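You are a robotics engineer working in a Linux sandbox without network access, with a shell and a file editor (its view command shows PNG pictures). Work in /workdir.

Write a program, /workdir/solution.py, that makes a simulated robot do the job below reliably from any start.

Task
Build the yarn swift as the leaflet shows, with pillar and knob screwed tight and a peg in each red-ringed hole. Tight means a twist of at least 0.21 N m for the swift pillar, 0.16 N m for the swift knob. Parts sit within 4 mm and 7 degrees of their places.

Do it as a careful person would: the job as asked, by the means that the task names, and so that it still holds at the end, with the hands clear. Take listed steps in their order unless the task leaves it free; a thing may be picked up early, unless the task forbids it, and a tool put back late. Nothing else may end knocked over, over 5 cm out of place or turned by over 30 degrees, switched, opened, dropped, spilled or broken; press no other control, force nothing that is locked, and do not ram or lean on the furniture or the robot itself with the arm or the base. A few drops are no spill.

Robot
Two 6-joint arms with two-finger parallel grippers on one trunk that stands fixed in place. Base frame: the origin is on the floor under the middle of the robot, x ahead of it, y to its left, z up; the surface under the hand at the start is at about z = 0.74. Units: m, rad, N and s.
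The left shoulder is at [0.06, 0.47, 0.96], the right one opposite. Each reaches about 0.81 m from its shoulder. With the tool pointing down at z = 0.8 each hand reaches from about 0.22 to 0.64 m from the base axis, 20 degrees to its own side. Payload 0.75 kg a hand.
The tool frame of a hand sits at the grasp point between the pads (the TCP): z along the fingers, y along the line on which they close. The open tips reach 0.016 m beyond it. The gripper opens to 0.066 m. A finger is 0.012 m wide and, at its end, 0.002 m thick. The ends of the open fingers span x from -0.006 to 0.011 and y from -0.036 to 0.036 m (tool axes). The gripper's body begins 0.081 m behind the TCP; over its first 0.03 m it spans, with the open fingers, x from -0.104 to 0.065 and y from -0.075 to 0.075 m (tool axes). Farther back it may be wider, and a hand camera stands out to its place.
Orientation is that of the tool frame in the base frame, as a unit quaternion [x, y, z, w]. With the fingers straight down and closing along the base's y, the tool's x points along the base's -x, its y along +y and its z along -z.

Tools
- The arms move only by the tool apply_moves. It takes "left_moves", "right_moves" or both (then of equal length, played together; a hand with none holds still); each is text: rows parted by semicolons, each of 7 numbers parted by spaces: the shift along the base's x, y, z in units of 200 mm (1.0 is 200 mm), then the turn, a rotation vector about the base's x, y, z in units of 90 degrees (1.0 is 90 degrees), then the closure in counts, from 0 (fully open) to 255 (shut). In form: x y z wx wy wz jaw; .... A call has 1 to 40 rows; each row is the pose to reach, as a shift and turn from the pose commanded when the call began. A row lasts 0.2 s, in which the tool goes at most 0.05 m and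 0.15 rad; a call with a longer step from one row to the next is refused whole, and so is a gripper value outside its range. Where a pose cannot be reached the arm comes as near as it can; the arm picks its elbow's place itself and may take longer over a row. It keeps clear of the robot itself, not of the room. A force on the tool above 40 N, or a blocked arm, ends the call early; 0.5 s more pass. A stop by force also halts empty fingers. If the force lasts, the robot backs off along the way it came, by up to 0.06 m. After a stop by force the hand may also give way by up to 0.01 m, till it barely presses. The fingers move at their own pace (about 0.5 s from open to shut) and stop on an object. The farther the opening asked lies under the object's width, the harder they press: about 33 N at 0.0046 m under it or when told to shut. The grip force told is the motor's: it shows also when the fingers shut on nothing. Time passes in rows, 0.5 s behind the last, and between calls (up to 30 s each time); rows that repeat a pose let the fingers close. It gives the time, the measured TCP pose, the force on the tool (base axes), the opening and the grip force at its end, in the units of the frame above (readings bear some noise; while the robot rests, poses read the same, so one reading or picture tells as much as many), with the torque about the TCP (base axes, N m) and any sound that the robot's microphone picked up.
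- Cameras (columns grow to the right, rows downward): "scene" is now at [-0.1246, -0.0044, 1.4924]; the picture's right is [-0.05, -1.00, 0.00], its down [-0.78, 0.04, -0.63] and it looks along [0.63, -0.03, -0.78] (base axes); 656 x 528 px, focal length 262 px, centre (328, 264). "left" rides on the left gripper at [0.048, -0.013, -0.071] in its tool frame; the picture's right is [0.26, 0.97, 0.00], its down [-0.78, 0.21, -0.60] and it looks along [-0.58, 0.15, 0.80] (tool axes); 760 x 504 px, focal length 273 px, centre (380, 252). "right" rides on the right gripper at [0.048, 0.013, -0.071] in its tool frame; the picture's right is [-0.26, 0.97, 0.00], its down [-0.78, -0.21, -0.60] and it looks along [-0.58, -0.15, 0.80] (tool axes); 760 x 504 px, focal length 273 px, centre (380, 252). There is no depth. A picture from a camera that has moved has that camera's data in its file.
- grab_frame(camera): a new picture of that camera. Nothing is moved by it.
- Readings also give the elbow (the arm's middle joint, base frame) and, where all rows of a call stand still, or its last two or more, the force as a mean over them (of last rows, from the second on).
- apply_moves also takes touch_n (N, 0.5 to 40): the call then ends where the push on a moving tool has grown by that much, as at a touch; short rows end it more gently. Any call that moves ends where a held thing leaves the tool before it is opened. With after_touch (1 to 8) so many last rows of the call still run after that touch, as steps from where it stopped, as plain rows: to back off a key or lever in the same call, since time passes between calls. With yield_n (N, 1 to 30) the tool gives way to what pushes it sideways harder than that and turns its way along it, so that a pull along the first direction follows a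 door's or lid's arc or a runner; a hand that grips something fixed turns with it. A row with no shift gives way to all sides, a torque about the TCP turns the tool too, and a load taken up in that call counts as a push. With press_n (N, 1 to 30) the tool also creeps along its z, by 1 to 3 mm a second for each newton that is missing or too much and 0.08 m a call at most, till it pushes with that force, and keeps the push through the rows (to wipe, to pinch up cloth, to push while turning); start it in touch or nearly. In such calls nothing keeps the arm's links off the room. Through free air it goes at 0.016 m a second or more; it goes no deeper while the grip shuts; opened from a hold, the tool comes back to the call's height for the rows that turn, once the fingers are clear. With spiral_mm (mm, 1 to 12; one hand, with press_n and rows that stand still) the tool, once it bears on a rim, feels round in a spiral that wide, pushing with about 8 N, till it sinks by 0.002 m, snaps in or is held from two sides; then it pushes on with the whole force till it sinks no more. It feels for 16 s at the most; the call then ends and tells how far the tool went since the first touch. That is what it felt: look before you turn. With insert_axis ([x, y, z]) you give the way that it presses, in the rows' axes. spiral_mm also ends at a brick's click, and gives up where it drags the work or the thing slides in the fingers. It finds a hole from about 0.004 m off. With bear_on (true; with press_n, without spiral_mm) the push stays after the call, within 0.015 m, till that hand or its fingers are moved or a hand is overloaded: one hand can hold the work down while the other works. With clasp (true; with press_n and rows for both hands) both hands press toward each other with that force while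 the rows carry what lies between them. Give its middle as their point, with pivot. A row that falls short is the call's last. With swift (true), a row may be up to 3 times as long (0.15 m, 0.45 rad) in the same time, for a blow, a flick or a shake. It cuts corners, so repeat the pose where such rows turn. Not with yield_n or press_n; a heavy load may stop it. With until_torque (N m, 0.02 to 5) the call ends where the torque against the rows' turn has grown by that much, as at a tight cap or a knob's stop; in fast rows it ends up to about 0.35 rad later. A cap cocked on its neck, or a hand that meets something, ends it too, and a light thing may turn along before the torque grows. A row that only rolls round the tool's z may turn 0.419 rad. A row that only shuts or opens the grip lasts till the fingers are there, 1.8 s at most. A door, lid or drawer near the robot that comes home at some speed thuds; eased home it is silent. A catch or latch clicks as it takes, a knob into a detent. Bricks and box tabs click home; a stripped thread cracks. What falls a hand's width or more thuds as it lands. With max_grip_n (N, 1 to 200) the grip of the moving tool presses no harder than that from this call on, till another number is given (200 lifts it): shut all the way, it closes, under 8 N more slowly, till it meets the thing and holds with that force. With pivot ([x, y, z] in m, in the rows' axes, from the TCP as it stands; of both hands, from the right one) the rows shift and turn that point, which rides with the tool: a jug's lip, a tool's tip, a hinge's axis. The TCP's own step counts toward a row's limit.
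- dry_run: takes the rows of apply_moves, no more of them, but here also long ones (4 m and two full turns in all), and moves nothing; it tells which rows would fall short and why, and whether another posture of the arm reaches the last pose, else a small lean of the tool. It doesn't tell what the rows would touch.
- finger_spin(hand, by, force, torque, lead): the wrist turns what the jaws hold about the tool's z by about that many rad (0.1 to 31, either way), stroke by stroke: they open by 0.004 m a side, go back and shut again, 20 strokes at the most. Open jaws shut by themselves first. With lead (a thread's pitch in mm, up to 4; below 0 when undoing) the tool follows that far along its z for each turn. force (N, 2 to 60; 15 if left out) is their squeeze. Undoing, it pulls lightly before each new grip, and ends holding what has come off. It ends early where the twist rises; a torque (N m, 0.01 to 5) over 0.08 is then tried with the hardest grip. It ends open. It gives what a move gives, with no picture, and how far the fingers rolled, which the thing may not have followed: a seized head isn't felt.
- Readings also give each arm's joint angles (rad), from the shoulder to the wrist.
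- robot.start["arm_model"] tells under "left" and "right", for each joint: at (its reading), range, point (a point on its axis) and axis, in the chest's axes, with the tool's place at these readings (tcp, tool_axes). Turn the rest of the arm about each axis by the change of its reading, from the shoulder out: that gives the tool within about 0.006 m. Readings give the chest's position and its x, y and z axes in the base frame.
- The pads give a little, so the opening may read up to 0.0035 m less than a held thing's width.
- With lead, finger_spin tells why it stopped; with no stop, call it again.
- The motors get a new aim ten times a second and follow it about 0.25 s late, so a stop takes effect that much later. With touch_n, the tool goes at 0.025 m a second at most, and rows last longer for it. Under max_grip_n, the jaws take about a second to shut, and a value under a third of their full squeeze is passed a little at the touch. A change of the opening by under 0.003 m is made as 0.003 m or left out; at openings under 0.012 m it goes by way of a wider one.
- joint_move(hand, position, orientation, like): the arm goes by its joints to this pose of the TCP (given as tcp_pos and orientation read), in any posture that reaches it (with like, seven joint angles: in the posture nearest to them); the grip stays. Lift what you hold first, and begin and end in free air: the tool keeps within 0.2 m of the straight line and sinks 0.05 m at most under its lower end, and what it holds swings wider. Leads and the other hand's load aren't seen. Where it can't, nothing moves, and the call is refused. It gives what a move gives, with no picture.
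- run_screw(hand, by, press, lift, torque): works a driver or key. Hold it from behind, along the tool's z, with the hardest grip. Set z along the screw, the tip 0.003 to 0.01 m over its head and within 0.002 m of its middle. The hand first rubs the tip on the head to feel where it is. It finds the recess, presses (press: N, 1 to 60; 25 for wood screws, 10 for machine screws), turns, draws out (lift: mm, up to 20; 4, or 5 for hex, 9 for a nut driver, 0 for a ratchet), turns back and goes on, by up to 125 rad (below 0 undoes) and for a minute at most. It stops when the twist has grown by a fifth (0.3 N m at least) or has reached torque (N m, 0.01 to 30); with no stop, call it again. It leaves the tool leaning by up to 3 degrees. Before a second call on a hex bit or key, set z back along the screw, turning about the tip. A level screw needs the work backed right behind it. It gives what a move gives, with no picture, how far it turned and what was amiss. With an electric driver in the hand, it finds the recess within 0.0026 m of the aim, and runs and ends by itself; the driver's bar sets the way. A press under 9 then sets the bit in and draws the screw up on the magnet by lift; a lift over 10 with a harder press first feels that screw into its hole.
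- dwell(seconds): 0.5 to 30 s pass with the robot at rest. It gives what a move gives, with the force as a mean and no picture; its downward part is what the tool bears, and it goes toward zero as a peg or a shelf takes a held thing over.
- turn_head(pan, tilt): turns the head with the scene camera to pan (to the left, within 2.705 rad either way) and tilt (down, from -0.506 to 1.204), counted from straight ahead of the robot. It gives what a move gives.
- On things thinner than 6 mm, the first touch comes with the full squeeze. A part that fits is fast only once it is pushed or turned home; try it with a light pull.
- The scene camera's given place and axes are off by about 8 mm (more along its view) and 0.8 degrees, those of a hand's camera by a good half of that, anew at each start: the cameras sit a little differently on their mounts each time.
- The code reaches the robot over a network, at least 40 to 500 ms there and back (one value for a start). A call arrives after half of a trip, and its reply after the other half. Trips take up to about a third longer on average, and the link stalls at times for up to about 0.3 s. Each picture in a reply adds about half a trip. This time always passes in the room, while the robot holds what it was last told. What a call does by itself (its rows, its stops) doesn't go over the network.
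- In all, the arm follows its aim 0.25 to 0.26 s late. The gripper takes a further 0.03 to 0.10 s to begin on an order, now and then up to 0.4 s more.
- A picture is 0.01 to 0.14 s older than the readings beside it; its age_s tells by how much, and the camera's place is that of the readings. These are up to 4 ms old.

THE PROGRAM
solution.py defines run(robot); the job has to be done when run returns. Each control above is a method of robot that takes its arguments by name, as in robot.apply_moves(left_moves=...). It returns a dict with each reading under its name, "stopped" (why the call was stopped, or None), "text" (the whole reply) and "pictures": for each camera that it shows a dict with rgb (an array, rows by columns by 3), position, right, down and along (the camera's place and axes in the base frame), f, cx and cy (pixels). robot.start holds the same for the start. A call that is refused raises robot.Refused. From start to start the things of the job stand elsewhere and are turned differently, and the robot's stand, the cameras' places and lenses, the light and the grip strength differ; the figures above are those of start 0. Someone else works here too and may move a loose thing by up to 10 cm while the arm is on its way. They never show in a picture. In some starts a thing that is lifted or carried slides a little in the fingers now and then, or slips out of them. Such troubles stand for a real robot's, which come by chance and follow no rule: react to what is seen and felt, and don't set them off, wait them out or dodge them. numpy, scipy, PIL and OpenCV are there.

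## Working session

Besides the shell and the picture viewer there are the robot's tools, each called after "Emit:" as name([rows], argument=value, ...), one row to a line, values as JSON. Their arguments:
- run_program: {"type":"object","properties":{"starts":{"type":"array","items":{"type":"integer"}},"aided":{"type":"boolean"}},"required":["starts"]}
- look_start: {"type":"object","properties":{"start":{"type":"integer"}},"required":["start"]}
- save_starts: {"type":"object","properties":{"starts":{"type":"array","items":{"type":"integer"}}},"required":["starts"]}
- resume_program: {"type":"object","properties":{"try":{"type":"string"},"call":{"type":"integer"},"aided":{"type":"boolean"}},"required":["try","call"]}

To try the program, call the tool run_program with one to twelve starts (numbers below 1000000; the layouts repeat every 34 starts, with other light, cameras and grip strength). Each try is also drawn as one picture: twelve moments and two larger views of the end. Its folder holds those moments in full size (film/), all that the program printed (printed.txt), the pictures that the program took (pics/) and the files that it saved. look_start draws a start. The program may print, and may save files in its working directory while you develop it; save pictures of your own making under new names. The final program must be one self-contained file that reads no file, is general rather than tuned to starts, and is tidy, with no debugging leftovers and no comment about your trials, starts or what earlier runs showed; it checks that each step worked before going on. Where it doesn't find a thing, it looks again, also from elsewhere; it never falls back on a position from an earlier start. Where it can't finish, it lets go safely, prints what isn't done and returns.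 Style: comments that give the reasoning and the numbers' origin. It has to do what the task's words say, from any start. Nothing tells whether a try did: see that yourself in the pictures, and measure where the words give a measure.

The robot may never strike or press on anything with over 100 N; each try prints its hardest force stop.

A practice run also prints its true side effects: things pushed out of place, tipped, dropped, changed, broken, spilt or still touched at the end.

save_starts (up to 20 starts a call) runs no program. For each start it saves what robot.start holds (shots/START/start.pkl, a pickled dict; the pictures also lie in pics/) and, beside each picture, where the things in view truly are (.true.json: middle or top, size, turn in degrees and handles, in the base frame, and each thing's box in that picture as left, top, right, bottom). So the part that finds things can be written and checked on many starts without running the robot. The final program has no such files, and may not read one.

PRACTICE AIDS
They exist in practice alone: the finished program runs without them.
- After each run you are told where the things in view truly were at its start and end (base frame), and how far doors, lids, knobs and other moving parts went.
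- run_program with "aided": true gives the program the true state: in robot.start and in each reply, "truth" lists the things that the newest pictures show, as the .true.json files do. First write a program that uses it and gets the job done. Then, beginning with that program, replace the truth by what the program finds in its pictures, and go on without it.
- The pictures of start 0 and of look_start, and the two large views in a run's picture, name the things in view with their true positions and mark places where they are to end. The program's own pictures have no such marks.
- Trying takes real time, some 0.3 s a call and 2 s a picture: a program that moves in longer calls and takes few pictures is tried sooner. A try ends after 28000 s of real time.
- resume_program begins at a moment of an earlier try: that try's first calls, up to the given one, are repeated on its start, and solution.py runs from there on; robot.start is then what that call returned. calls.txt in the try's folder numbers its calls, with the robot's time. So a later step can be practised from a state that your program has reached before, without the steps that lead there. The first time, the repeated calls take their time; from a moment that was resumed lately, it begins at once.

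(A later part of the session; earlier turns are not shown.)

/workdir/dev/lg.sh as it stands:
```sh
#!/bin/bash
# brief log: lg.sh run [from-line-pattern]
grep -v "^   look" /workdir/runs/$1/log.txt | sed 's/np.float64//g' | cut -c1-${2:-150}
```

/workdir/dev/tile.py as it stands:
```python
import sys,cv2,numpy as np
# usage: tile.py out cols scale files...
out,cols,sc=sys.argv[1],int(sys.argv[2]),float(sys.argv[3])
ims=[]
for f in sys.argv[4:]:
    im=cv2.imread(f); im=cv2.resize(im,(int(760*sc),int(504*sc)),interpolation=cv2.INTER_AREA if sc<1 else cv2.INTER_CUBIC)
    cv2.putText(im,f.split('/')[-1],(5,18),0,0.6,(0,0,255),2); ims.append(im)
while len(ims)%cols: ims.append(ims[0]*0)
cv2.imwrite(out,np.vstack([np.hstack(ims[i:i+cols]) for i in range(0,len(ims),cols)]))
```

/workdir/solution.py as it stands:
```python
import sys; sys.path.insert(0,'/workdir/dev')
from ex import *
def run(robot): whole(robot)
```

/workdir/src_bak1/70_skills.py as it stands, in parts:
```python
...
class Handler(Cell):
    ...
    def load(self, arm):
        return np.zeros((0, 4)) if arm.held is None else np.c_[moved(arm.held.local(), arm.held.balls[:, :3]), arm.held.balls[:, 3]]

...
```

View /workdir/runs/036_start37/film.png

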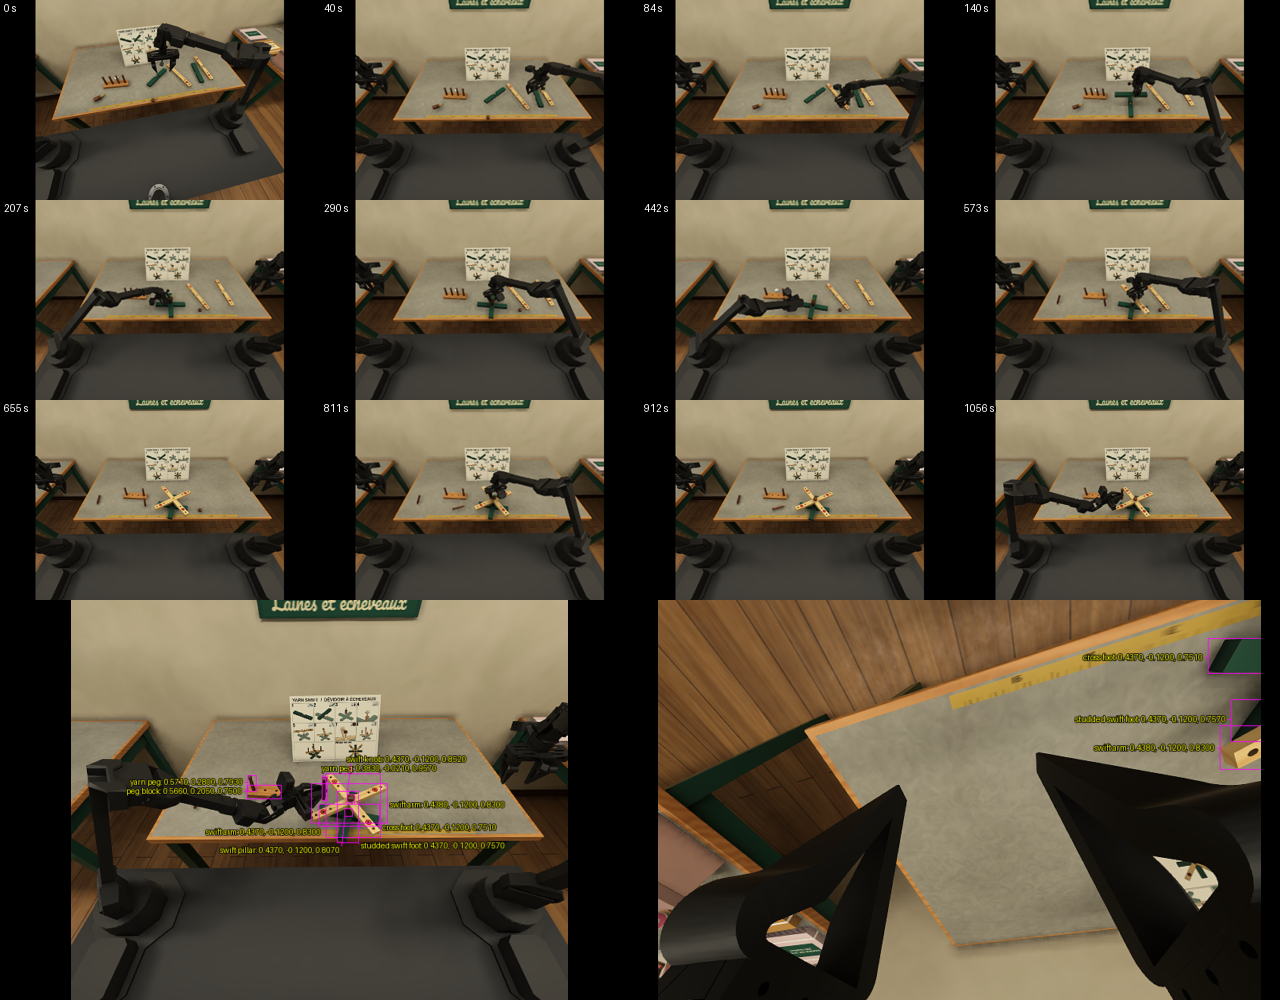

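```bash
cd /workdir && for r in runs/036_*; do f=$(ls $r/st | sort -n | head -1); l=$(ls $r/st | sort -n | tail -1); echo $r $(stat -c %y $r/st/$f | cut -c12-19) $(stat -c %y $r/st/$l | cut -c12-19) $(stat -c %y $r/solution.py | cut -c12-19) $(stat -c %y $r/film.png | cut -c12-19) $(ls $r/st | wc -l) pics $(tail -1 $r/calls.txt); done; uptime; df -h /workdir | tail -1
```

```text
runs/036_start35 04:33:45 05:10:28 04:33:35 00:00:00 120 pics 672 1092.7 s joint_move
runs/036_start37 04:34:07 05:07:43 04:33:59 00:00:00 132 pics 700 1055.3 s dwell
runs/036_start39 04:34:39 05:12:21 04:34:26 00:00:00 122 pics 661 1140.3 s joint_move
runs/036_start41 04:33:48 05:05:36 04:33:35 00:00:00 116 pics 649 961.0 s joint_move
runs/036_start43 04:34:11 05:10:42 04:33:59 00:00:00 130 pics 675 1117.0 s joint_move
runs/036_start44 04:34:26 05:09:32 04:34:16 00:00:00 132 pics 702 1031.0 s joint_move
runs/036_start47 04:34:08 05:20:14 04:33:57 00:00:00 179 pics 880 1461.4 s joint_move
runs/036_start50 04:33:44 05:14:54 04:33:36 00:00:00 158 pics 809 1221.7 s joint_move
runs/036_start56 04:34:09 05:10:01 04:34:00 00:00:00 139 pics 692 1043.7 s joint_move
runs/036_start59 04:34:27 05:41:09 04:34:18 00:00:00 344 pics 1598 2383.5 s joint_move
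runs/036_start70 04:33:46 05:05:41 04:33:36 00:00:00 112 pics 602 975.4 s grab_frame
runs/036_start88 04:34:32 05:06:26 04:34:22 00:00:00 122 pics 640 988.3 s joint_move
 14:26:58 up 1 day,  3:51,  0 users,  load average: 0.13, 0.03, 0.01
/dev/vda        252G   13G   69G  16% /
```

```bash
cd /workdir && grep -n "REFUSED" runs/036_*/log.txt | cut -c1-330 | head -8; echo; sed -n '/clasp #611/,/free_hands #622/p;/insert #644/,/free_hands #648/p' runs/036_start37/log.txt | cut -c1-260; echo ---- 70; sed -n '/Done: the arms set/,$p' runs/036_start70/log.txt | cut -c1-200 | head -40; echo ---- 59; dev/lg.sh 036_start59 | sed -n '/Done: the arms set/,$p' | head -60
```

```text
runs/036_start37/log.txt:230:   !! REFUSED after 622 joint_move it found no way there; nothing moved {'hand': 'left', 'position': array([0.4 , 0.  , 1.06]), 'like': array([ 0.91,  0.26,  0.  ,  1.92, -0.17, -0.6 ,  0.2 ]), 'orientation': array([ 0.32,  0.64, -0.36,  0.6 ])}
runs/036_start37/log.txt:249:   !! REFUSED after 650 joint_move it found no way there; nothing moved {'hand': 'left', 'position': array([0.42, 0.07, 0.91]), 'like': array([0.83, 0.35, 0.  , 1.75, 0.01, 0.42, 1.22]), 'orientation': array([-0.19,  0.93, -0.27,  0.16])}
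runs/036_start37/log.txt:254:   !! REFUSED after 651 joint_move it found no way there; nothing moved {'hand': 'left', 'position': array([0.43, 0.06, 0.91]), 'like': array([ 0.83,  0.39,  0.  ,  1.69, -0.01,  0.43,  0.92]), 'orientation': array([-0.04,  0.95, -0.24,  0.2 ])}
runs/036_start37/log.txt:259:   !! REFUSED after 652 joint_move it found no way there; nothing moved {'hand': 'left', 'position': array([0.45, 0.09, 0.89]), 'like': array([ 0.78,  0.4 ,  0.  ,  1.75, -0.01,  0.34,  0.75]), 'orientation': array([ 0.02,  0.95, -0.22,  0.23])}
runs/036_start37/log.txt:264:   !! REFUSED after 653 joint_move it found no way there; nothing moved {'hand': 'left', 'position': array([0.43, 0.06, 0.91]), 'like': array([ 0.83,  0.39,  0.  ,  1.68, -0.01,  0.43,  0.93]), 'orientation': array([-0.04,  0.95, -0.24,  0.2 ])}
runs/036_start37/log.txt:269:   !! REFUSED after 654 joint_move it found no way there; nothing moved {'hand': 'left', 'position': array([0.44, 0.07, 0.91]), 'like': array([ 0.82,  0.39,  0.  ,  1.68, -0.01,  0.42,  0.67]), 'orientation': array([ 0.07,  0.94, -0.21,  0.24])}
runs/036_start37/log.txt:299:   !! REFUSED after 699 joint_move it found no way there; nothing moved {'hand': 'left', 'position': array([0.44, 0.07, 0.91]), 'like': array([ 0.81,  0.4 ,  0.  ,  1.67, -0.01,  0.45,  1.06]), 'orientation': array([-0.12,  0.94, -0.24,  0.18])}
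runs/036_start37/log.txt:304:   !! REFUSED after 700 joint_move it found no way there; nothing moved {'hand': 'left', 'position': array([0.46, 0.08, 0.91]), 'like': array([ 0.78,  0.42,  0.  ,  1.64, -0.01,  0.46,  1.06]), 'orientation': array([-0.13,  0.94, -0.24,  0.19])}

>> clasp #611 t=918 left peg 3 grip(lean 90 at [-8.  0. 51.])
   look 614 l **block 100/0/99 z0.5 d0.4 | p3 85/84/97 z1.9 d1.5
   look 616 l **block 100/0/100 z1.0 d0.7 | p3 68/61/98 z1.1 d0.3
   shut 14.6 miss [-1.7 -0.1  0.5  5.9  5.5  0. ]
   look 621 l **block 100/0/99 z0.8 d0.7 | p3 97/96/90 z1.6 d1.7
>> insert #621 t=934 left seat(upper arm [388. -23. 824.])
   !! REFUSED after 622 joint_move it found no way there; nothing moved {'hand': 'left', 'position': array([0.4 , 0.  , 1.06]), 'like': array([ 0.91,  0.26,  0.  ,  1.92, -0.17, -0.6 ,  0.2 ]), 'orientation': array([ 0.32,  0.64, -0.36,  0.6 ])}
Trouble: a move of the left arm was refused: it found no way there; nothing moved.
>> free_hands #622 t=936 
>> insert #644 t=974 left seat(upper arm [387. -23. 824.])
   look 648 l **lower 100/36/59 z0.7 d1.0 | p3 98/94/79 z0.4 d0.1
Trouble: the left camera does not show the upper arm where it should be.
>> free_hands #648 t=980 
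---- 70
Done: the arms set to their angle.
   look 514 H leaflet 99/97/81 z0.3 d0.2 | foot 96/93/93 z0.1 d0.1 | block 93/85/98 z0.3 d0.2
>> clasp #514 t=808 right peg 3 grip(lean 10 at [ 2.  0. 56.])
   look 518 r block 100/93/99 z1.7 d1.6 | p2 71/66/92 z3.1 d1.2 | p3 92/90/92 z1.6 d0.4 | p4 100/95/96 z0.8 d0.3
   look 520 r block 99/85/99 z2.8 d1.8 | p2 77/80/82 z1.7 d0.7 | p3 80/80/79 z2.1 d0.5 | p4 88/79/95 z1.4 d0.4
   shut 14.4 miss [ 0.2 -0.1 -0.4  1.2  2.5 -2.5]
   look 525 r **block 73/18/88 z1.7 d2.3 | p2 83/77/92 z1.7 d2.5 | **p4 27/18/91 z0.4 d0.3 | p3 85/80/74 z0.2 d0.6
>> insert #525 t=825 right seat(lower arm [ 306. -284.  824.])
   look 529 r **lower 0/61/48 z0.7 d0.5 | upper 95/97/91 z0.6 d0.4 | foot 98/97/95 z0.7 d0.3 | cross 98/97/96 z1.2 d0.5 | p1 91/86/72 z0.8 d1.1 | p2 100/87/79 z0.7 d0.5 | **knob 1/0/74 z0.0 d0.0 | p3 
Trouble: the right camera does not show the lower arm where it should be.
>> free_hands #529 t=839 
>> put_away #531 t=842 right
>> insert #531 t=842 right seat(peg block [381.  59. 744.])
   look 535 r block 84/59/95 z1.6 d1.3 | p2 96/84/94 z1.7 d0.6 | **p4 33/15/95 z0.6 d0.2 | p3 87/78/71 z0.5 d0.3
   look 537 r **block 81/7/85 z0.7 d0.5 | p2 86/84/82 z0.5 d0.3 | **p4 12/12/94 z0.0 d0.0 | p3 78/76/69 z0.6 d1.7 | **block 80/14/83 z1.2 d4.6
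Trouble: the right camera does not show the peg block where it should be.
>> free_hands #537 t=859 
>> put_away #540 t=865 right
>> insert #540 t=865 right seat(peg block [381.  59. 744.])
   look 543 r block 85/58/95 z0.9 d0.7 | p2 100/86/94 z1.2 d0.4 | **p4 63/49/92 z0.7 d0.3 | p3 81/78/71 z0.3 d0.9
   look 545 r **block 81/16/83 z0.7 d0.6 | p2 81/80/84 z1.1 d0.2 | **p4 12/11/94 z0.0 d0.0 | p3 73/67/68 z0.3 d0.3 | **block 76/7/82 z0.8 d1.3
Trouble: the right camera does not show the peg block where it should be.
>> free_hands #545 t=873 
>> put_away #548 t=879 right
>> insert #548 t=879 right seat(peg block [381.  59. 744.])
   look 551 r block 84/58/94 z0.8 d0.6 | p2 100/86/96 z1.2 d0.4 | p4 69/60/93 z0.7 d0.3 | p3 86/79/69 z0.4 d0.7
   look 553 r **block 75/0/79 z0.8 d0.7 | p2 82/85/76 z0.8 d0.3 | **p4 10/10/85 z0.1 d0.0 | p3 78/77/74 z0.4 d1.4 | **block 73/17/73 z0.7 d2.4
Trouble: the right camera does not show the peg block where it should be.
>> free_hands #553 t=887 
>> put_away #556 t=893 right
>> insert #556 t=893 right seat(peg block [381.  59. 744.])
   look 559 r block 83/64/92 z0.5 d0.4 | p2 82/73/92 z1.3 d0.4 | **p4 54/34/91 z0.5 d0.2 | p3 86/81/71 z0.5 d1.6
   look 561 r **block 76/0/80 z0.8 d0.6 | p2 83/78/77 z0.5 d0.2 | **p4 6/6/71 z0.2 d0.1 | p3 78/76/70 z0.5 d1.3 | **block 73/7/77 z0.7 d1.2
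Trouble: the right camera does not show the peg block where it should be.
>> free_hands #561 t=901 
>> put_away #564 t=907 right
>> insert #564 t=907 right seat(peg block [381.  58. 744.])
   look 568 r block 86/62/95 z0.5 d0.5 | **p4 52/43/89 z0.7 d0.3 | p3 83/79/78 z0.5 d1.2
   look 570 r **block 79/15/79 z0.5 d0.4 | p2 88/89/83 z0.9 d0.6 | **p4 10/11/87 z0.1 d0.0 | p3 75/74/75 z0.5 d1.4 | **block 76/15/76 z1.0 d1.5
Trouble: the right camera does not show the peg block where it should be.
---- 59
Done: the arms set to their angle.
>> find #772 t=1206 peg 4
>> clasp #846 t=1310 left peg 1 grip(lean 40 at [-3.  0. 56.])
   shut 14.5 miss [ 0.7 -0.4  2.  -3.6 -8.6 -2.8]
>> insert #861 t=1332 left seat(upper arm [533. -35. 823.])
   lined up #874 [ 0.9 -0.1 -0.6 -1.6 -6.  -1.5]
   sunk #877 -3.5 F [-1.7, 2.8, 2.7]
   inserted [('p1', (0.9))]
>> clasp #882 t=1368 left peg 3 grip(lean 40 at [-3.  0. 56.])
   shut 14.3 miss [-0.3  0.1  1.2 -1.5  4.3  2.5]
>> insert #895 t=1387 left seat(upper arm [ 327. -134.  825.])
   lined up #903 [ 0.1 -0.1  0.3  1.1 -3.  -2.7]
   sunk #907 -0.8 F [-0.2, -2.1, 2.3]
   inserted [('p3', (0.5))]
>> clasp #912 t=1418 left peg 2 grip(lean 25 at [-1.  0. 57.])
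   shut 14.5 miss [-0.6  0.3 -0.5  0.6  2.1  1.7]
>> insert #926 t=1438 left seat(lower arm [380.  17. 823.])
   lined up #933 [ 0.2  0.1 -0.3  1.  -0.6 -0.1]
   sunk #935 0.9 F [1.2, 0.0, 2.7]
   inserted [('p2', (0.1))]
Trouble: no hand can take the peg 4 where it has to go.
>> free_hands #940 t=1461 
>> find #946 t=1470 peg 4
Trouble: no hand can take the peg 4 where it has to go.
>> free_hands #1028 t=1584 
>> find #1034 t=1595 peg 4
Trouble: no hand can take the peg 4 where it has to go.
>> free_hands #1133 t=1730 
>> find #1140 t=1742 studded foot
>> find #1143 t=1746 peg block
>> find #1148 t=1753 peg 4
Trouble: no hand can take the peg 4 where it has to go.
>> free_hands #1226 t=1862 
>> find #1231 t=1872 peg 4
Trouble: no hand can take the peg 4 where it has to go.
>> free_hands #1301 t=1967 
>> find #1307 t=1977 peg 4
Trouble: no hand can take the peg 4 where it has to go.
>> free_hands #1407 t=2114 
>> find #1414 t=2126 peg 4
Trouble: no hand can take the peg 4 where it has to go.
>> free_hands #1494 t=2237 
>> find #1500 t=2248 studded foot
>> find #1503 t=2252 peg block
>> find #1508 t=2259 peg 4
Trouble: no hand can take the peg 4 where it has to go.
== checkpoint 1593 t=2373
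>> free_hands #1593 t=2373 
Not done: the pegs put in, the arms' angle checked.
```

```bash
cd /workdir && grep -n "p4\|peg 4" runs/036_start59/log.txt | cut -c1-190 | head -40; echo; dev/lg.sh 036_start59 110 | grep -v "regrip\|stroke\|sunk\|lined\|checkpoint" | head -50
```

```text
3:   look 8 l foot 85/59/99 z1.8 d20.6 | block 98/95/99 z0.3 d0.9 | p4 88/86/89 z1.1 d0.9 | pillar 87/63/94 z1.2 d5.3
11:   look 22 l block 100/99/99 z1.2 d2.1 | foot 94/83/99 z1.4 d0.8 | p1 100/95/91 z1.1 d0.8 | p2 89/90/93 z0.8 d0.4 | p3 99/98/89 z0.7 d0.4 | p4 100/98/88 z1.6 d0.7 | pillar 87/83/97 z1.5 d
13:   look 25 l pillar 93/91/98 z1.0 d1.4 | block 100/96/99 z1.2 d0.7 | foot 91/82/98 z1.0 d0.3 | p3 96/89/92 z1.7 d0.5 | p4 96/93/99 z2.0 d0.8
30:   look 54 l foot 97/91/99 z0.8 d1.3 | block 98/93/99 z1.8 d0.9 | p4 100/89/69 z0.9 d0.4 | p3 100/97/88 z1.2 d0.4 | pillar 100/92/95 z0.3 d0.1
33:   look 62 l foot 94/80/99 z1.1 d1.3 | block 96/89/98 z1.3 d0.7 | p4 90/84/83 z1.0 d0.4 | p3 100/97/83 z0.8 d0.2 | pillar 100/93/93 z0.6 d0.3
63:>> clear_away #117 t=190 peg 4 pillar
64:>> clasp #117 t=190 left peg 4 grip(lean 55 at [-5.  0. 55.])
65:   look 120 l block 95/84/90 z0.7 d1.0 | p4 92/88/99 z0.9 d0.4 | p3 99/98/98 z1.0 d0.3 | p2 98/96/86 z1.9 d0.7 | p1 98/94/90 z1.6 d0.8 | pillar 92/84/68 z2.5 d1.3 | ring 97/90/53 z0.6 d0.
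66:   look 122 l block 98/80/90 z1.9 d0.8 | p4 86/90/98 z1.3 d0.5 | p3 99/98/89 z1.1 d0.3 | p2 91/92/87 z0.6 d0.2 | p1 95/92/87 z0.5 d0.1 | pillar 89/79/64 z1.0 d0.4 | ring 89/82/52 z0.4 d0.
67:   look 124 l block 99/96/95 z1.4 d0.5 | p4 97/94/80 z2.1 d0.6 | p3 100/98/89 z0.6 d0.2 | p2 97/93/89 z0.6 d0.2 | p1 94/85/93 z0.4 d0.1 | pillar 94/88/65 z0.6 d0.2 | ring 90/78/49 z0.4 d0
69:   look 128 l block 100/83/90 z0.4 d0.2 | p3 92/97/92 z0.7 d0.4 | p2 96/95/84 z0.6 d0.2 | p1 96/92/85 z0.5 d0.2 | **pillar 54/39/59 z0.4 d0.2 | ring 86/76/49 z0.2 d0.1 | p4 85/91/87 z0.4 
72:   look 132 l block 86/77/90 z1.0 d1.4 | p3 99/96/91 z0.7 d0.3 | **p2 43/40/82 z0.2 d0.1 | **p1 4/5/95 z0.0 d0.0 | pillar 81/75/88 z0.8 d0.6 | knob 77/69/85 z1.2 d0.7 | ring 93/83/54 z0.1
73:   look 137 l block 81/73/88 z0.7 d0.6 | p3 100/97/88 z0.8 d0.3 | p2 86/79/88 z0.6 d0.2 | p1 70/62/89 z0.2 d0.1 | pillar 78/67/87 z0.4 d0.2 | knob 76/66/82 z0.9 d0.4 | ring 97/90/56 z0.1 
117:   look 276 H leaflet 100/98/84 z0.5 d0.7 | foot 100/98/98 z0.9 d0.9 | lower 92/88/88 z0.9 d0.7 | upper 82/78/89 z0.3 d0.2 | block 97/94/96 z0.8 d0.8 | knob 100/94/100 z0.2 d0.2 | ring 7
119:   look 279 l block 98/95/89 z1.6 d2.1 | **p4 0/8/0 z0.5 d2.1 | ring 85/83/60 z0.8 d0.4 | knob 83/82/73 z0.4 d0.2
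120:   look 281 l block 97/85/85 z0.9 d0.6 | ring 82/76/58 z0.7 d0.2 | **p4 0/33/51 z4.6 d23.9 | knob 80/74/73 z0.5 d0.2
135:   look 312 H leaflet 100/98/83 z0.6 d0.9 | foot 100/98/98 z1.0 d1.1 | lower 91/86/89 z0.7 d0.5 | upper 79/75/89 z0.3 d0.1 | block 98/96/97 z0.6 d0.6 | knob 100/94/100 z0.1 d0.1 | p4 67/
159:   look 368 H leaflet 100/98/85 z0.5 d0.6 | foot 100/98/87 z0.8 d0.8 | **upper 42/22/67 z0.7 d0.6 | block 98/96/96 z0.5 d0.5 | knob 100/94/100 z0.1 d0.1 | **p4 0/55/47 z0.1 d0.5
164:>> find #376 t=639 peg 4
165:   look 380 l **p4 0/14/7 z1.3 d5.9 | **?p4 43/34/97 z0.8 d3.5 | block 93/91/96 z0.9 d1.4 | foot 98/97/96 z1.6 d1.7 | **p2 0/9/46 z0.9 d0.4 | p1 100/89/88 z1.1 d0.4 | p3 100/95/92 z0.7 d
166:   look 385 r **?p4 0/38/98 z3.8 d21.1 | foot 83/95/98 z0.8 d0.8 | block 79/76/97 z2.0 d2.6 | **p3 68/47/98 z1.1 d0.6 | p2 100/94/94 z1.3 d0.8 | p1 100/88/82 z1.3 d0.6 | knob 86/71/84 z2
167:   look 389 H ?p4 91/72/96 z0.6 d3.8
168:   look 392 l **p4 34/15/50 z1.4 d2.7 | **?p4 40/33/85 z0.9 d5.2 | block 100/99/99 z0.9 d0.8 | p2 97/63/77 z1.0 d0.4 | p1 98/94/89 z0.9 d0.3 | p3 91/89/93 z0.9 d0.3
169:   look 397 r **?p4 52/36/94 z0.4 d1.4 | block 84/78/96 z1.2 d2.0 | p3 100/98/92 z0.8 d0.4 | p2 91/92/93 z1.0 d0.4 | p1 62/56/96 z0.6 d0.2 | knob 84/68/76 z1.6 d0.9
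170:   look 403 l **?p4 49/42/99 z0.2 d0.6 | block 94/92/99 z0.8 d1.2 | foot 100/98/99 z1.7 d1.3 | cross 100/88/100 z0.9 d0.4 | **p2 100/13/64 z0.8 d0.3 | p1 100/94/94 z0.9 d0.3 | p3 100/95/
171:   look 408 r **?p4 0/38/99 z3.6 d20.5 | foot 89/94/96 z1.1 d0.8 | block 81/76/98 z1.7 d1.8 | p3 73/54/97 z1.0 d0.5 | p2 100/94/96 z0.6 d0.3 | knob 83/76/81 z1.5 d0.6
173:   look 419 r ?p4 85/79/97 z0.4 d1.7 | lower 99/95/98 z1.2 d1.4 | foot 100/90/97 z1.3 d1.0 | knob 97/93/79 z0.1 d0.1
189:   look 448 H leaflet 100/98/85 z0.5 d0.6 | foot 96/91/68 z0.7 d0.8 | block 98/96/97 z0.4 d0.4 | knob 100/95/100 z0.2 d0.2 | **p4 0/0/0 z0.0 d0.0
190:>> find #448 t=746 peg 4
191:   look 451 l **p4 0/18/0 z0.6 d1.5
192:   look 453 H ?p4 91/72/99 z0.5 d2.9
193:   look 456 l **p4 37/16/51 z1.5 d3.5 | **?p4 41/40/76 z1.3 d2.4 | block 100/99/99 z0.5 d0.6 | p2 100/58/79 z1.0 d0.4 | p1 100/95/92 z0.9 d0.3 | p3 95/93/93 z0.7 d0.2
194:   look 461 r **?p4 52/38/99 z2.5 d12.1 | block 85/80/96 z0.9 d1.1 | p3 100/98/92 z0.6 d0.3 | p2 92/92/92 z0.8 d0.3 | **p1 60/56/98 z0.6 d0.2 | knob 81/67/81 z1.1 d0.6
199:   look 479 l **?p4 41/30/98 z0.7 d3.9 | block 92/89/99 z0.8 d0.9 | foot 99/98/99 z0.8 d0.6 | cross 87/81/100 z0.7 d0.3 | **p2 100/8/70 z0.9 d0.3 | p1 100/91/92 z1.0 d0.3 | p3 100/95/92 
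200:   look 484 r **?p4 0/33/99 z3.7 d20.9 | upper 71/76/88 z2.2 d1.4 | foot 89/93/94 z0.9 d0.7 | block 81/75/98 z1.4 d1.2 | p3 70/51/97 z1.0 d0.5 | p2 100/94/93 z0.6 d0.3 | knob 86/74/82 z1
208:   look 522 r ?p4 94/77/91 z0.3 d1.2 | lower 100/95/98 z1.2 d1.2 | foot 100/90/98 z1.4 d1.0 | knob 97/94/83 z0.2 d0.1
247:   look 689 H leaflet 100/98/85 z0.5 d0.5 | foot 95/94/74 z0.1 d0.1 | block 98/96/97 z0.4 d0.3 | **p4 0/16/0 z0.0 d0.2
248:>> find #689 t=1091 peg 4
249:   look 692 l **p4 0/9/0 z0.7 d3.7
250:   look 695 H ?p4 95/72/97 z0.9 d5.3

>> find #5 t=6 studded foot
>> find #8 t=13 cross foot
>> find #12 t=19 lower arm
>> find #15 t=22 upper arm
>> find #18 t=25 peg block
>> find #22 t=30 pillar
>> find #25 t=34 knob
>> find #29 t=39 bearing ring
   site [ 0.45 -0.06] 89 foot studded foot at [555.8  97.7 739.9] yaw -18.2 tilt 0.0
>> clear_away #32 t=42 lower arm
>> clasp #32 t=42 right lower arm grip(lean 0 at [-30.   0.  22.])
   shut 29.3 miss [-0.4  0.6  0.3  2.4  2.7  2. ]
>> put_away #42 t=69 right
>> put_down #42 t=69 right T[ 638. -281.  740.] z[0. 0. 1.]
>> clasp #49 t=82 left studded foot grip(lean 20 at [-35.   0.  22.])
   shut 35.5 miss [-0.8  0.4 -0.6  1.5  3.9 -3.8]
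>> put_down #62 t=100 left T[450. -61. 740.] z[0. 0. 1.]
>> clasp #69 t=116 right cross foot grip(lean 0 at [34.  0. 22.])
   shut 35.2 miss [-0.2  0.3  0.1  0.1  0.5 -0.9]
   !! call 80 apply_moves stopped in row 5 (right hand): the held thing left the tool; the commanded pose is n
Trouble: the right arm did not get there: stopped in row 5 (right hand): the held thing left the tool; the com
>> free_hands #80 t=132 
>> find #85 t=139 cross foot
>> clasp #88 t=143 right cross foot grip(lean 0 at [34.  0. 22.])
   shut 35.2 miss [ 1.6  0.4  0.3  0.1 -5.7  0.5]
>> insert #99 t=159 right seat(studded foot [453. -60. 740.])
   inserted [('cross', (0.0))]
Done: the feet crossed.
>> clear_away #117 t=190 peg 4 pillar
>> clasp #117 t=190 left peg 4 grip(lean 55 at [-5.  0. 55.])
   shut 14.5 miss [-1.5  1.1 -1.1  5.6  6.4  4. ]
>> put_away #128 t=208 left pillar
>> put_down #128 t=208 left T[478. 217. 740.] z[ 0. -0.  1.]
>> clasp #137 t=225 left pillar grip(lean 180 at [-3. 21. 25.])
   shut 49.0 miss [ 0.1 -0.6  1.6 -5.1 -5.5 -1.2]
>> put_down #149 t=246 left T[608. 506. 755.] z[-0.7  0.7  0. ]
>> clasp #157 t=260 left pillar grip(lean 55 at [-5.  0. 31.])
   shut 28.5 miss [-0.4 -0.4 -0.2 -1.4  4.   2.7]
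>> insert #169 t=276 left seat(studded foot [458. -59. 762.])
   inserted [('cross', (-22.1)), ('pillar', (4.2))]
   tighten True 34 42 42
Done: the pillar screwed tight.
>> clasp #276 t=457 left bearing ring grip(lean 35 at [-6.  0. 19.])
   shut 32.7 miss [-0.3 -0.4 -1.9 -1.2 11.4  1. ]
>> insert #286 t=472 left seat(pillar [445. -69. 812.])
   inserted [('ring', (0.3))]
Done: the ring put on.
>> clasp #312 t=525 right lower arm grip(lean 0 at [34.  0. 22.])
   shut 29.3 miss [-0.6 -0.7 -1.3 -3.   5.7 -3.7]
>> insert #323 t=541 right seat(pillar [446. -69. 821.])
```

```bash
cd /workdir && for s in 35 39 43 44 47 50 56; do echo "#### $s"; grep -B3 "^Trouble" runs/036_start$s/log.txt | grep -v "^--\|^Trouble" | cut -c1-215; done
```

```text
#### 35
>> put_away #48 t=90 right
>> put_down #48 t=90 right T[ 582. -120.  755.] z[-0.8 -0.7  0. ]
   !! call 49 apply_moves stopped in row 20 (right hand): the held thing left the tool; the commanded pose is now the measured one {'stopped in row 20 (right hand)': 'the held thing left the tool; the commanded pose
#### 39
   look 531 l block 98/74/92 z1.1 d0.4 | p3 79/80/85 z2.0 d0.8 | p2 81/71/79 z2.0 d0.7 | **p1 84/42/71 z1.3 d0.5
   shut 14.5 miss [-0.7 -0.5  0.4  2.4  0.5  4.1]
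   look 535 l **block 80/0/77 z0.5 d0.4 | **p2 17/0/95 z0.2 d0.4 | **p1 0/0/100 z0.0 d0.0 | **p3 57/62/78 z0.8 d4.3
#### 43
   look 608 l block 96/95/98 z0.6 d0.8 | p3 90/85/69 z0.1 d0.2
>> insert #608 t=998 left seat(lower arm [328. 137. 824.])
   look 611 l upper 98/96/86 z0.7 d0.4 | lower 99/99/87 z1.7 d0.3 | cross 97/97/89 z0.6 d0.3 | p4 90/87/85 z0.3 d0.1 | knob 64/51/79 z3.2 d1.3 | **p3 60/57/89 z1.1 d6.2
#### 44
   look 69 l block 100/99/65 z1.0 d0.4 | pillar 94/90/98 z1.3 d0.4 | p4 83/56/90 z0.8 d0.3 | cross 100/86/98 z0.5 d0.2 | knob 80/73/85 z0.4 d0.1
   shut 28.6 miss [-0.6  0.5  0.1 -0.5 -0.8  3.6]
   !! call 72 apply_moves stopped in row 9 (left hand): the held thing left the tool; the commanded pose is now the measured one {'stopped in row 9 (left hand)': 'the held thing left the tool; the commanded pose is 
   look 353 l upper 94/92/79 z1.1 d1.0 | lower 99/99/82 z1.7 d0.9 | foot 100/93/100 z0.6 d0.2 | block 97/92/99 z1.3 d1.1 | p4 99/94/99 z0.9 d0.3 | p3 100/98/95 z0.7 d0.2 | p2 100/98/93 z0.4 d0.2 | p1 100/97/91 z0.1 
   look 355 l lower 100/92/90 z0.4 d0.4 | foot 97/97/98 z1.2 d0.5 | cross 96/93/90 z1.3 d0.7 | block 99/97/95 z1.5 d0.7 | p4 100/89/99 z0.6 d0.2 | p3 100/97/93 z0.4 d0.1 | p2 98/97/94 z0.6 d0.2 | knob 97/97/99 z1.7 
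   look 357 l foot 100/95/97 z1.2 d1.0 | block 98/91/99 z1.0 d0.4 | p3 100/94/98 z0.1 d0.0 | p2 100/96/98 z0.3 d0.1 | **knob 0/0/0 z0.0 d0.0 | **knob 0/0/0 z0.0 d0.0
#### 47
   look 124 r lower 98/86/83 z1.2 d0.5 | upper 97/87/77 z0.8 d0.3 | pillar 77/67/80 z1.7 d0.2
   shut 28.6 miss [-1.5 -0.3 -1.2 -0.8  3.8 -0.9]
   !! call 129 apply_moves stopped in row 9 (right hand): the held thing left the tool; the commanded pose is now the measured one {'stopped in row 9 (right hand)': 'the held thing left the tool; the commanded pose 
   look 318 r lower 94/84/84 z1.0 d0.4 | foot 100/98/100 z1.7 d0.5 | **upper 100/0/98 z0.3 d0.1
   shut 29.3 miss [-0.4 -0.8 -0.1  1.4 -2.5 -1.6]
   !! call 321 apply_moves stopped in row 5 (right hand): the held thing left the tool; the commanded pose is now the measured one {'stopped in row 5 (right hand)': 'the held thing left the tool; the commanded pose 
   look 334 r lower 94/85/84 z0.5 d0.2 | foot 100/98/100 z1.7 d0.5 | **upper 100/0/98 z0.5 d0.2
   shut 29.3 miss [ 1.   0.5  2.6 -1.7  1.1  0.9]
   !! call 337 apply_moves stopped in row 9 (right hand): the held thing left the tool; the commanded pose is now the measured one {'stopped in row 9 (right hand)': 'the held thing left the tool; the commanded pose 
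>> insert #695 t=1126 left seat(upper arm [321.   5. 824.])
   look 698 l lower 97/95/87 z0.8 d0.4 | upper 62/55/52 z1.0 d0.4 | foot 97/94/91 z1.5 d0.8 | cross 98/96/94 z1.1 d0.5 | block 100/70/80 z0.4 d0.6 | p1 96/90/68 z0.3 d0.1 | **p4 40/5/98 z1.1 d0.4 | **knob 0/0/97 z0.
   look 700 l lower 96/95/96 z0.5 d0.4 | **upper 0/47/46 z0.5 d0.2 | foot 99/99/97 z1.2 d0.4 | cross 99/98/98 z1.0 d0.4 | **p4 0/0/100 z0.0 d0.0 | **knob 0/0/99 z0.0 d0.0 | p3 92/84/78 z0.3 d0.1 | **upper 0/54/45 z1
>> insert #741 t=1209 left seat(upper arm [321.   4. 823.])
   look 744 l lower 97/94/87 z0.9 d1.0 | upper 63/56/52 z0.7 d0.3 | foot 96/97/93 z1.1 d0.4 | cross 97/95/95 z1.1 d0.5 | block 97/63/78 z1.0 d0.6 | p1 92/86/79 z0.5 d0.2 | **p4 37/1/97 z0.7 d0.3 | **knob 4/0/96 z0.1
   look 746 l **upper 61/58/54 z1.1 d0.5 | lower 91/89/92 z0.8 d0.3 | foot 94/96/95 z1.2 d0.4 | cross 99/97/96 z1.6 d0.6 | block 95/70/77 z0.2 d0.1 | **p4 19/0/98 z0.9 d0.4 | **knob 9/0/98 z0.1 d0.0 | p3 91/84/78 z0
   look 780 l block 91/89/99 z0.4 d0.6 | p3 91/74/73 z1.0 d0.3
>> insert #780 t=1273 left seat(upper arm [321.   4. 823.])
   look 783 l **upper 0/55/42 z2.3 d0.5 | lower 98/97/88 z0.8 d0.7 | foot 95/98/96 z1.1 d0.4 | cross 99/98/96 z0.9 d0.4 | **block 100/2/64 z0.2 d0.2 | p1 94/85/82 z0.6 d0.2 | p2 87/80/94 z0.3 d0.1 | **p4 0/0/100 z0.
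>> put_away #784 t=1282 left
>> insert #784 t=1282 left seat(peg block [481. 156. 744.])
   !! call 786 apply_moves stopped in row 15 (left hand): the held thing left the tool; the commanded pose is now the measured one {'stopped in row 15 (left hand)': 'the held thing left the tool; the commanded pose 
   look 807 l block 97/95/99 z0.2 d0.2 | p3 88/82/97 z0.9 d0.9 | foot 97/95/99 z1.5 d0.6 | cross 100/99/99 z1.2 d0.4
>> insert #807 t=1324 left seat(upper arm [321.   4. 823.])
   look 811 l lower 98/97/91 z1.5 d1.1 | p3 79/77/86 z1.9 d0.4 | block 99/98/99 z0.8 d0.3 | p2 97/95/96 z0.4 d0.2
#### 50
   look 53 r **upper 96/0/89 z1.0 d0.5 | cross 95/90/100 z0.5 d0.4 | knob 87/79/96 z2.2 d2.0
>> clasp #53 t=86 right studded foot grip(lean 0 at [-0. -3. 37.])
   look 56 r **foot 72/42/99 z2.4 d1.5 | **foot 75/48/99 z1.7 d1.6
   site [ 0.46 -0.09] 82 foot studded foot at [ 620.9 -117.   739.9] yaw -60.0 tilt 0.2
>> clasp #64 t=102 right studded foot grip(lean 0 at [-0. -3. 37.])
   look 67 r **foot 73/34/99 z1.4 d0.3 | **foot 71/44/99 z1.1 d0.6
>> put_down #86 t=150 right T[462. -87. 740.] z[0. 0. 1.]
   look 88 r foot 85/54/99 z0.5 d0.1 | lower 96/87/93 z1.1 d1.6 | upper 86/80/84 z0.8 d0.4
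   look 93 r **foot 75/45/99 z1.9 d1.1 | lower 97/90/95 z1.2 d0.2 | upper 84/80/84 z0.6 d0.3 | **foot 76/49/99 z1.8 d1.1
   sunk #387 3.0 F [-2.3, -2.2, 5.2]
   sunk #388 0.5 F [6.6, 5.5, -0.9]
   look 389 r **lower 25/11/82 z1.6 d0.2 | foot 81/90/96 z1.0 d1.6 | cross 91/92/99 z0.7 d0.3 | pillar 79/72/99 z0.9 d0.3 | ring 100/96/0 z1.5 d0.5 | lower 90/76/88 z1.0 d4.7
#### 56
   look 623 l block 97/96/98 z0.5 d0.5 | p2 90/85/72 z0.8 d0.4
>> insert #623 t=939 left seat(lower arm [386.  -0. 824.])
   look 625 l upper 98/98/92 z1.3 d1.3 | **lower 0/73/44 z1.1 d0.2 | foot 97/95/95 z1.2 d0.6 | cross 98/97/88 z1.2 d0.5 | p4 97/91/62 z0.5 d0.2 | p1 86/82/99 z0.2 d0.1 | **p3 0/0/99 z0.0 d0.0 | **knob 0/0/98 z0.0 d0
```

```bash
cd /workdir && R=runs/036_start; python3 dev/tile.py dev/t.png 3 0.55 ${R}59/ov/137.jpg ${R}59/ov/281.jpg ${R}59/ov/380.jpg ${R}47/ov/700.jpg ${R}56/ov/625.jpg ${R}70/ov/529.jpg ${R}70/ov/537.jpg ${R}50/ov/056.jpg ${R}50/ov/389.jpg; sed -n 72,73p ${R}59/log.txt | cut -c170-400; sed -n '/insert #36/,/Trouble: the lower/p' ${R}50/log.txt | cut -c1-200 | head -50
```

```text
ring 93/83/54 z0.1 d0.0 | p4 84/87/87 z0.3 d0.2
ing 97/90/56 z0.1 d0.1 | p4 84/72/96 z2.0 d2.6
```

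View /workdir/dev/t.png

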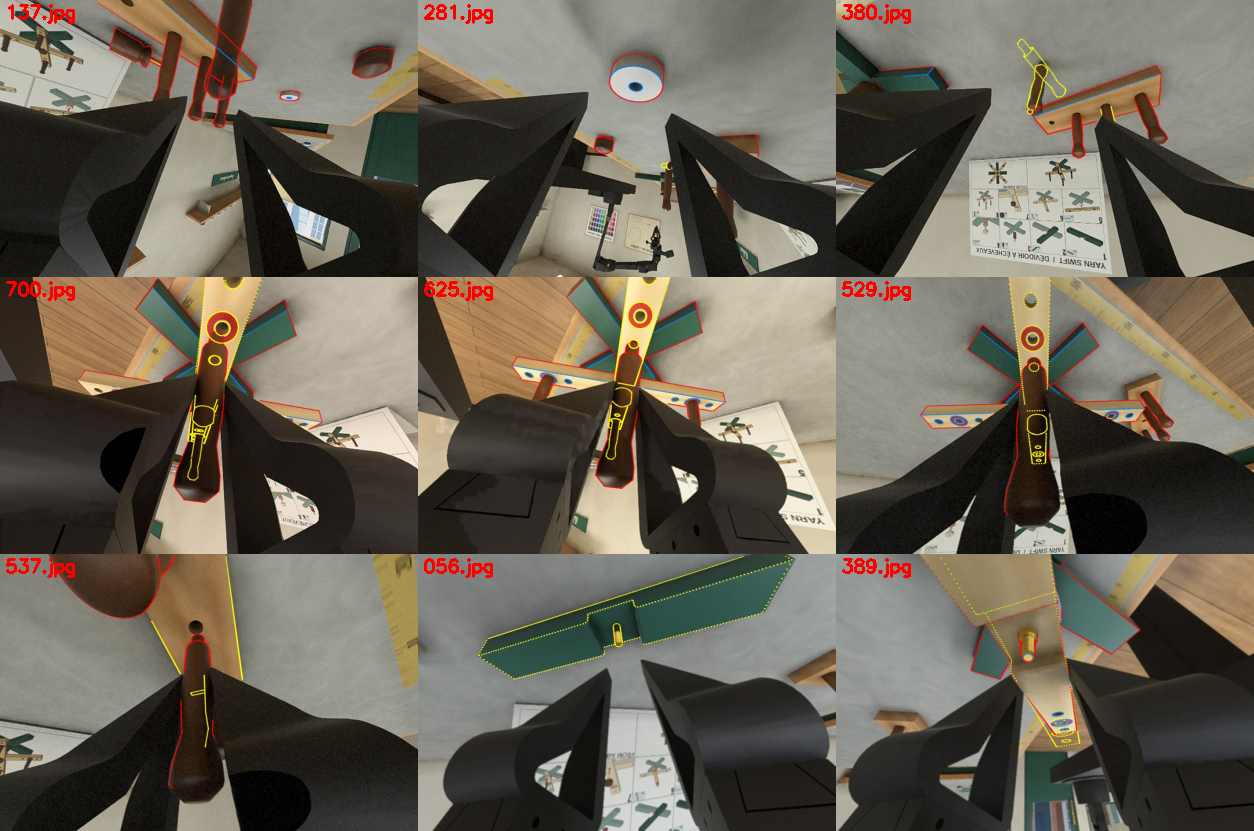

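```bash
cd /workdir && R=runs/036_start; sed -n '/Done: the ring/,/Done: the lower/p' ${R}50/log.txt | cut -c1-170 | head -70; for s in 35 39 41 43 44 47 50 56 59 70 88; do echo $s $(grep -c "regrip" ${R}$s/log.txt) $(grep "tighten\|stroke 0" ${R}$s/log.txt | awk '{printf "%s %s |", $1=="stroke"?"s":"T", $1=="stroke"?$2:$0}' | tr -s ' ' | sed 's/tighten//g'); done
```

```text
Done: the ring put on.
   look 315 H leaflet 100/98/87 z0.3 d0.6 | foot 96/98/99 z0.5 d0.7 | lower 92/91/88 z0.2 d0.0 | upper 92/87/90 z0.4 d0.2 | block 91/80/98 z0.3 d0.4 | knob 100/90/100 z0.
>> clasp #315 t=482 right lower arm grip(lean 0 at [34.  0. 22.])
   look 318 r lower 97/94/94 z1.8 d0.9 | upper 95/93/86 z1.1 d0.2 | cross 86/89/94 z0.7 d0.4
   look 320 r lower 98/96/95 z1.6 d0.3 | upper 94/91/87 z0.8 d0.2
   shut 29.0 miss [ 0.6 -0.3 -0.8  0.3 -1.4 -0.7]
   look 324 r lower 97/89/94 z0.4 d0.4 | upper 94/91/79 z0.8 d0.2 | cross 80/89/95 z0.2 d0.1
>> insert #324 t=493 right seat(pillar [448. -95. 822.])
   look 327 r lower 95/93/85 z0.7 d0.2 | foot 89/81/99 z0.7 d0.8 | cross 99/98/99 z1.5 d0.8
   look 329 r lower 95/92/87 z0.4 d0.1 | foot 91/87/99 z0.7 d0.4 | cross 99/98/99 z0.9 d0.4
   lined up #335 [ 0.3  0.4 -0.1  1.9 -2.9 -1. ]
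   sunk #341 4.8 F [-0.4, 0.8, 12.1]
   sunk #343 4.7 F [0.8, 2.5, 9.9]
   sunk #345 4.7 F [-2.4, -3.5, 5.1]
   sunk #347 4.7 F [0.9, 1.5, 8.5]
   look 348 r **lower 30/21/81 z2.2 d0.6 | foot 81/72/97 z1.9 d2.9 | cross 90/88/95 z0.8 d0.5 | pillar 63/56/99 z0.7 d0.2 | ring 95/89/40 z0.6 d0.2 | lower 94/89/93 z1.5 
   look 352 r lower 92/92/84 z0.7 d0.1 | foot 88/81/98 z0.6 d0.5 | cross 88/86/99 z0.6 d0.2
   look 354 r lower 91/89/85 z0.3 d0.1 | foot 90/86/99 z0.2 d0.1 | cross 87/86/99 z0.5 d0.1
   lined up #355 [-0.2 -0.3 -0.6 -1.5  1.8 -1.8]
   sunk #360 15.3 F [0.9, 0.5, 7.8]
   sunk #363 4.4 F [-2.9, -4.7, 7.1]
   sunk #365 4.5 F [-0.3, -2.5, 6.5]
   sunk #367 -1.1 F [2.0, 1.4, 2.0]
   look 368 r **lower 26/10/83 z1.8 d0.2 | foot 95/92/97 z1.2 d2.0 | cross 87/87/91 z0.4 d0.2 | pillar 90/88/99 z0.3 d0.1 | lower 91/84/90 z1.0 d4.7
   look 372 r lower 89/72/84 z0.9 d0.2 | foot 91/81/99 z1.6 d1.4 | cross 93/93/99 z1.8 d0.7
   look 374 r lower 89/74/85 z0.5 d0.1 | foot 95/90/99 z0.3 d0.1 | cross 95/94/98 z1.1 d0.5
   lined up #376 [ 0.1  0.2 -0.8  0.2 -1.6 -1.2]
   sunk #383 4.0 F [1.5, 0.1, 9.8]
   sunk #385 3.9 F [-1.5, -0.8, 7.1]
   sunk #387 3.0 F [-2.3, -2.2, 5.2]
   sunk #388 0.5 F [6.6, 5.5, -0.9]
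   look 389 r **lower 25/11/82 z1.6 d0.2 | foot 81/90/96 z1.0 d1.6 | cross 91/92/99 z0.7 d0.3 | pillar 79/72/99 z0.9 d0.3 | ring 100/96/0 z1.5 d0.5 | lower 90/76/88 z1.0 
Trouble: the lower arm does not go down into its place.
>> free_hands #390 t=622 
>> put_away #393 t=627 right
>> put_down #393 t=627 right T[ 589. -239.  740.] z[0. 0. 1.]
   look 395 r lower 85/63/93 z1.4 d0.3 | upper 96/95/94 z1.1 d1.4 | cross 80/55/98 z2.4 d1.9
   look 400 r lower 96/90/95 z1.6 d1.4 | upper 97/94/94 z1.9 d1.0 | cross 82/55/97 z1.8 d0.8
   look 402 H leaflet 100/98/88 z0.4 d0.8 | foot 98/98/99 z0.6 d0.8 | lower 91/88/89 z0.4 d0.3 | upper 93/89/90 z0.2 d0.2 | block 93/84/98 z0.3 d0.4 | knob 100/90/100 z0.
>> clasp #402 t=644 right lower arm grip(lean 0 at [-30.   0.  22.])
   look 405 r lower 93/79/92 z1.3 d0.8 | upper 98/92/98 z0.8 d0.4 | **foot 3/3/51 z0.1 d0.0 | cross 93/95/100 z2.0 d0.6
   look 407 r lower 94/85/93 z2.0 d0.6 | upper 95/90/93 z0.7 d0.2 | cross 100/96/100 z0.5 d0.2
   shut 29.0 miss [ 0.3 -0.2  0.7 -3.3  1.6 -5.3]
   look 411 r lower 88/74/93 z0.5 d0.5 | upper 98/93/90 z1.1 d0.7 | **foot 0/0/55 z0.0 d0.0 | cross 85/92/100 z0.5 d0.2
>> insert #411 t=656 right seat(pillar [452. -92. 822.])
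   look 414 r lower 84/60/85 z0.6 d0.2 | foot 95/97/100 z1.7 d2.2 | cross 100/99/100 z1.5 d1.2
   look 416 r lower 84/60/86 z0.5 d0.1 | foot 100/99/100 z1.5 d1.0 | cross 98/97/98 z1.4 d0.7
   lined up #421 [ 0.2  0.  -0.3 -1.6 -3.1  2.1]
   sunk #425 0.3 F [4.7, 3.4, 0.1]
   look 426 r lower 88/72/86 z0.9 d0.2 | foot 96/99/99 z1.6 d1.1 | cross 99/98/98 z1.8 d0.9 | pillar 88/85/100 z0.5 d0.2
   look 430 r lower 90/95/87 z1.3 d1.3 | foot 94/97/99 z1.2 d0.6 | cross 96/94/98 z0.4 d0.1 | pillar 90/86/99 z0.2 d0.1 | ring 100/94/92 z0.8 d0.3
   inserted [('lower', np.float64(1.1)), ('ring', np.float64(-8.8))]
== checkpoint 430 t=683
Done: the lower arm put on.
35 12 s 0.29 |T True 34 47 46 |s 0.19 |T True 33 31 |
39 12 s 0.15 |T True 60 50 |s 0.22 |T True 29 32 34 |
41 12 s 0.38 |T True 45 |s 0.19 |T True 32 29 33 |
43 12 s 0.16 |T True 33 37 37 |s 0.15 |T True 29 29 36 41 |
44 12 s 0.19 |T True 40 44 |s 0.19 |T True 34 27 37 |
47 12 s 0.36 |T True 43 |s 0.25 |T True 30 31 |
50 12 s 0.29 |T True 40 50 |s 0.22 |T True 34 30 34 |
56 12 s 0.2 |T True 38 46 |s 0.18 |T True 34 38 |
59 12 s 0.28 |T True 34 42 42 |s 0.19 |T True 29 28 33 36 |
70 12 s 0.39 |T True 56 |s 0.22 |T True 23 36 36 |
88 12 s 0.41 |T True 35 55 |s 0.24 |T True 31 34 |
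```

```bash
cd /workdir && cat > dev/t47.py <<'P'
import pickle,glob,numpy as np
np.set_printoptions(precision=2,suppress=True,linewidth=200)
for f in sorted(glob.glob('/workdir/runs/036*/rec.pkl')):
    st,log=pickle.load(open(f,'rb')); last=st
    for n,(name,kw,o) in enumerate(log,1):
        if 'left_joint angles' not in o: continue
        for h in('left','right'):
            a,b=np.delete(last[h+'_joint angles'],2),np.delete(o[h+'_joint angles'],2)
            if a[4]*b[4]<0 or (f.endswith('37/rec.pkl') and n in(622,650,699) and h=='left'): print(f.split('/')[-2][-2:],n,name,h,a,b,o[h+'_width'])
        last=o
P
python3 dev/t47.py | head -70
```

```text
37 622 joint_move left [0.64 0.65 1.45 0.05 1.06 2.59] [ 0.76  0.53  1.64 -0.04  0.4   1.65] 0.0146
37 646 joint_move left [0.79 0.56 1.6  0.04 0.37 0.37] [ 0.93  0.3   1.93 -0.07 -0.62  0.12] 0.0146
37 650 apply_moves left [ 0.93  0.54  1.98 -0.04 -0.95  0.07] [ 0.93  0.37  1.97 -0.05 -0.77  0.09] 0.0146
37 656 joint_move left [ 0.93  0.36  1.97 -0.05 -0.77  0.09] [ 0.82  0.56  1.65 -0.    0.28  0.17] 0.0146
37 695 joint_move left [ 0.79  0.59  1.62 -0.01  0.35  0.18] [ 0.91  0.39  1.97 -0.13 -0.74  0.16] 0.0146
37 699 apply_moves left [ 0.92  0.53  1.99 -0.1  -0.93  0.11] [ 0.92  0.48  1.99 -0.1  -0.87  0.12] 0.0146
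```

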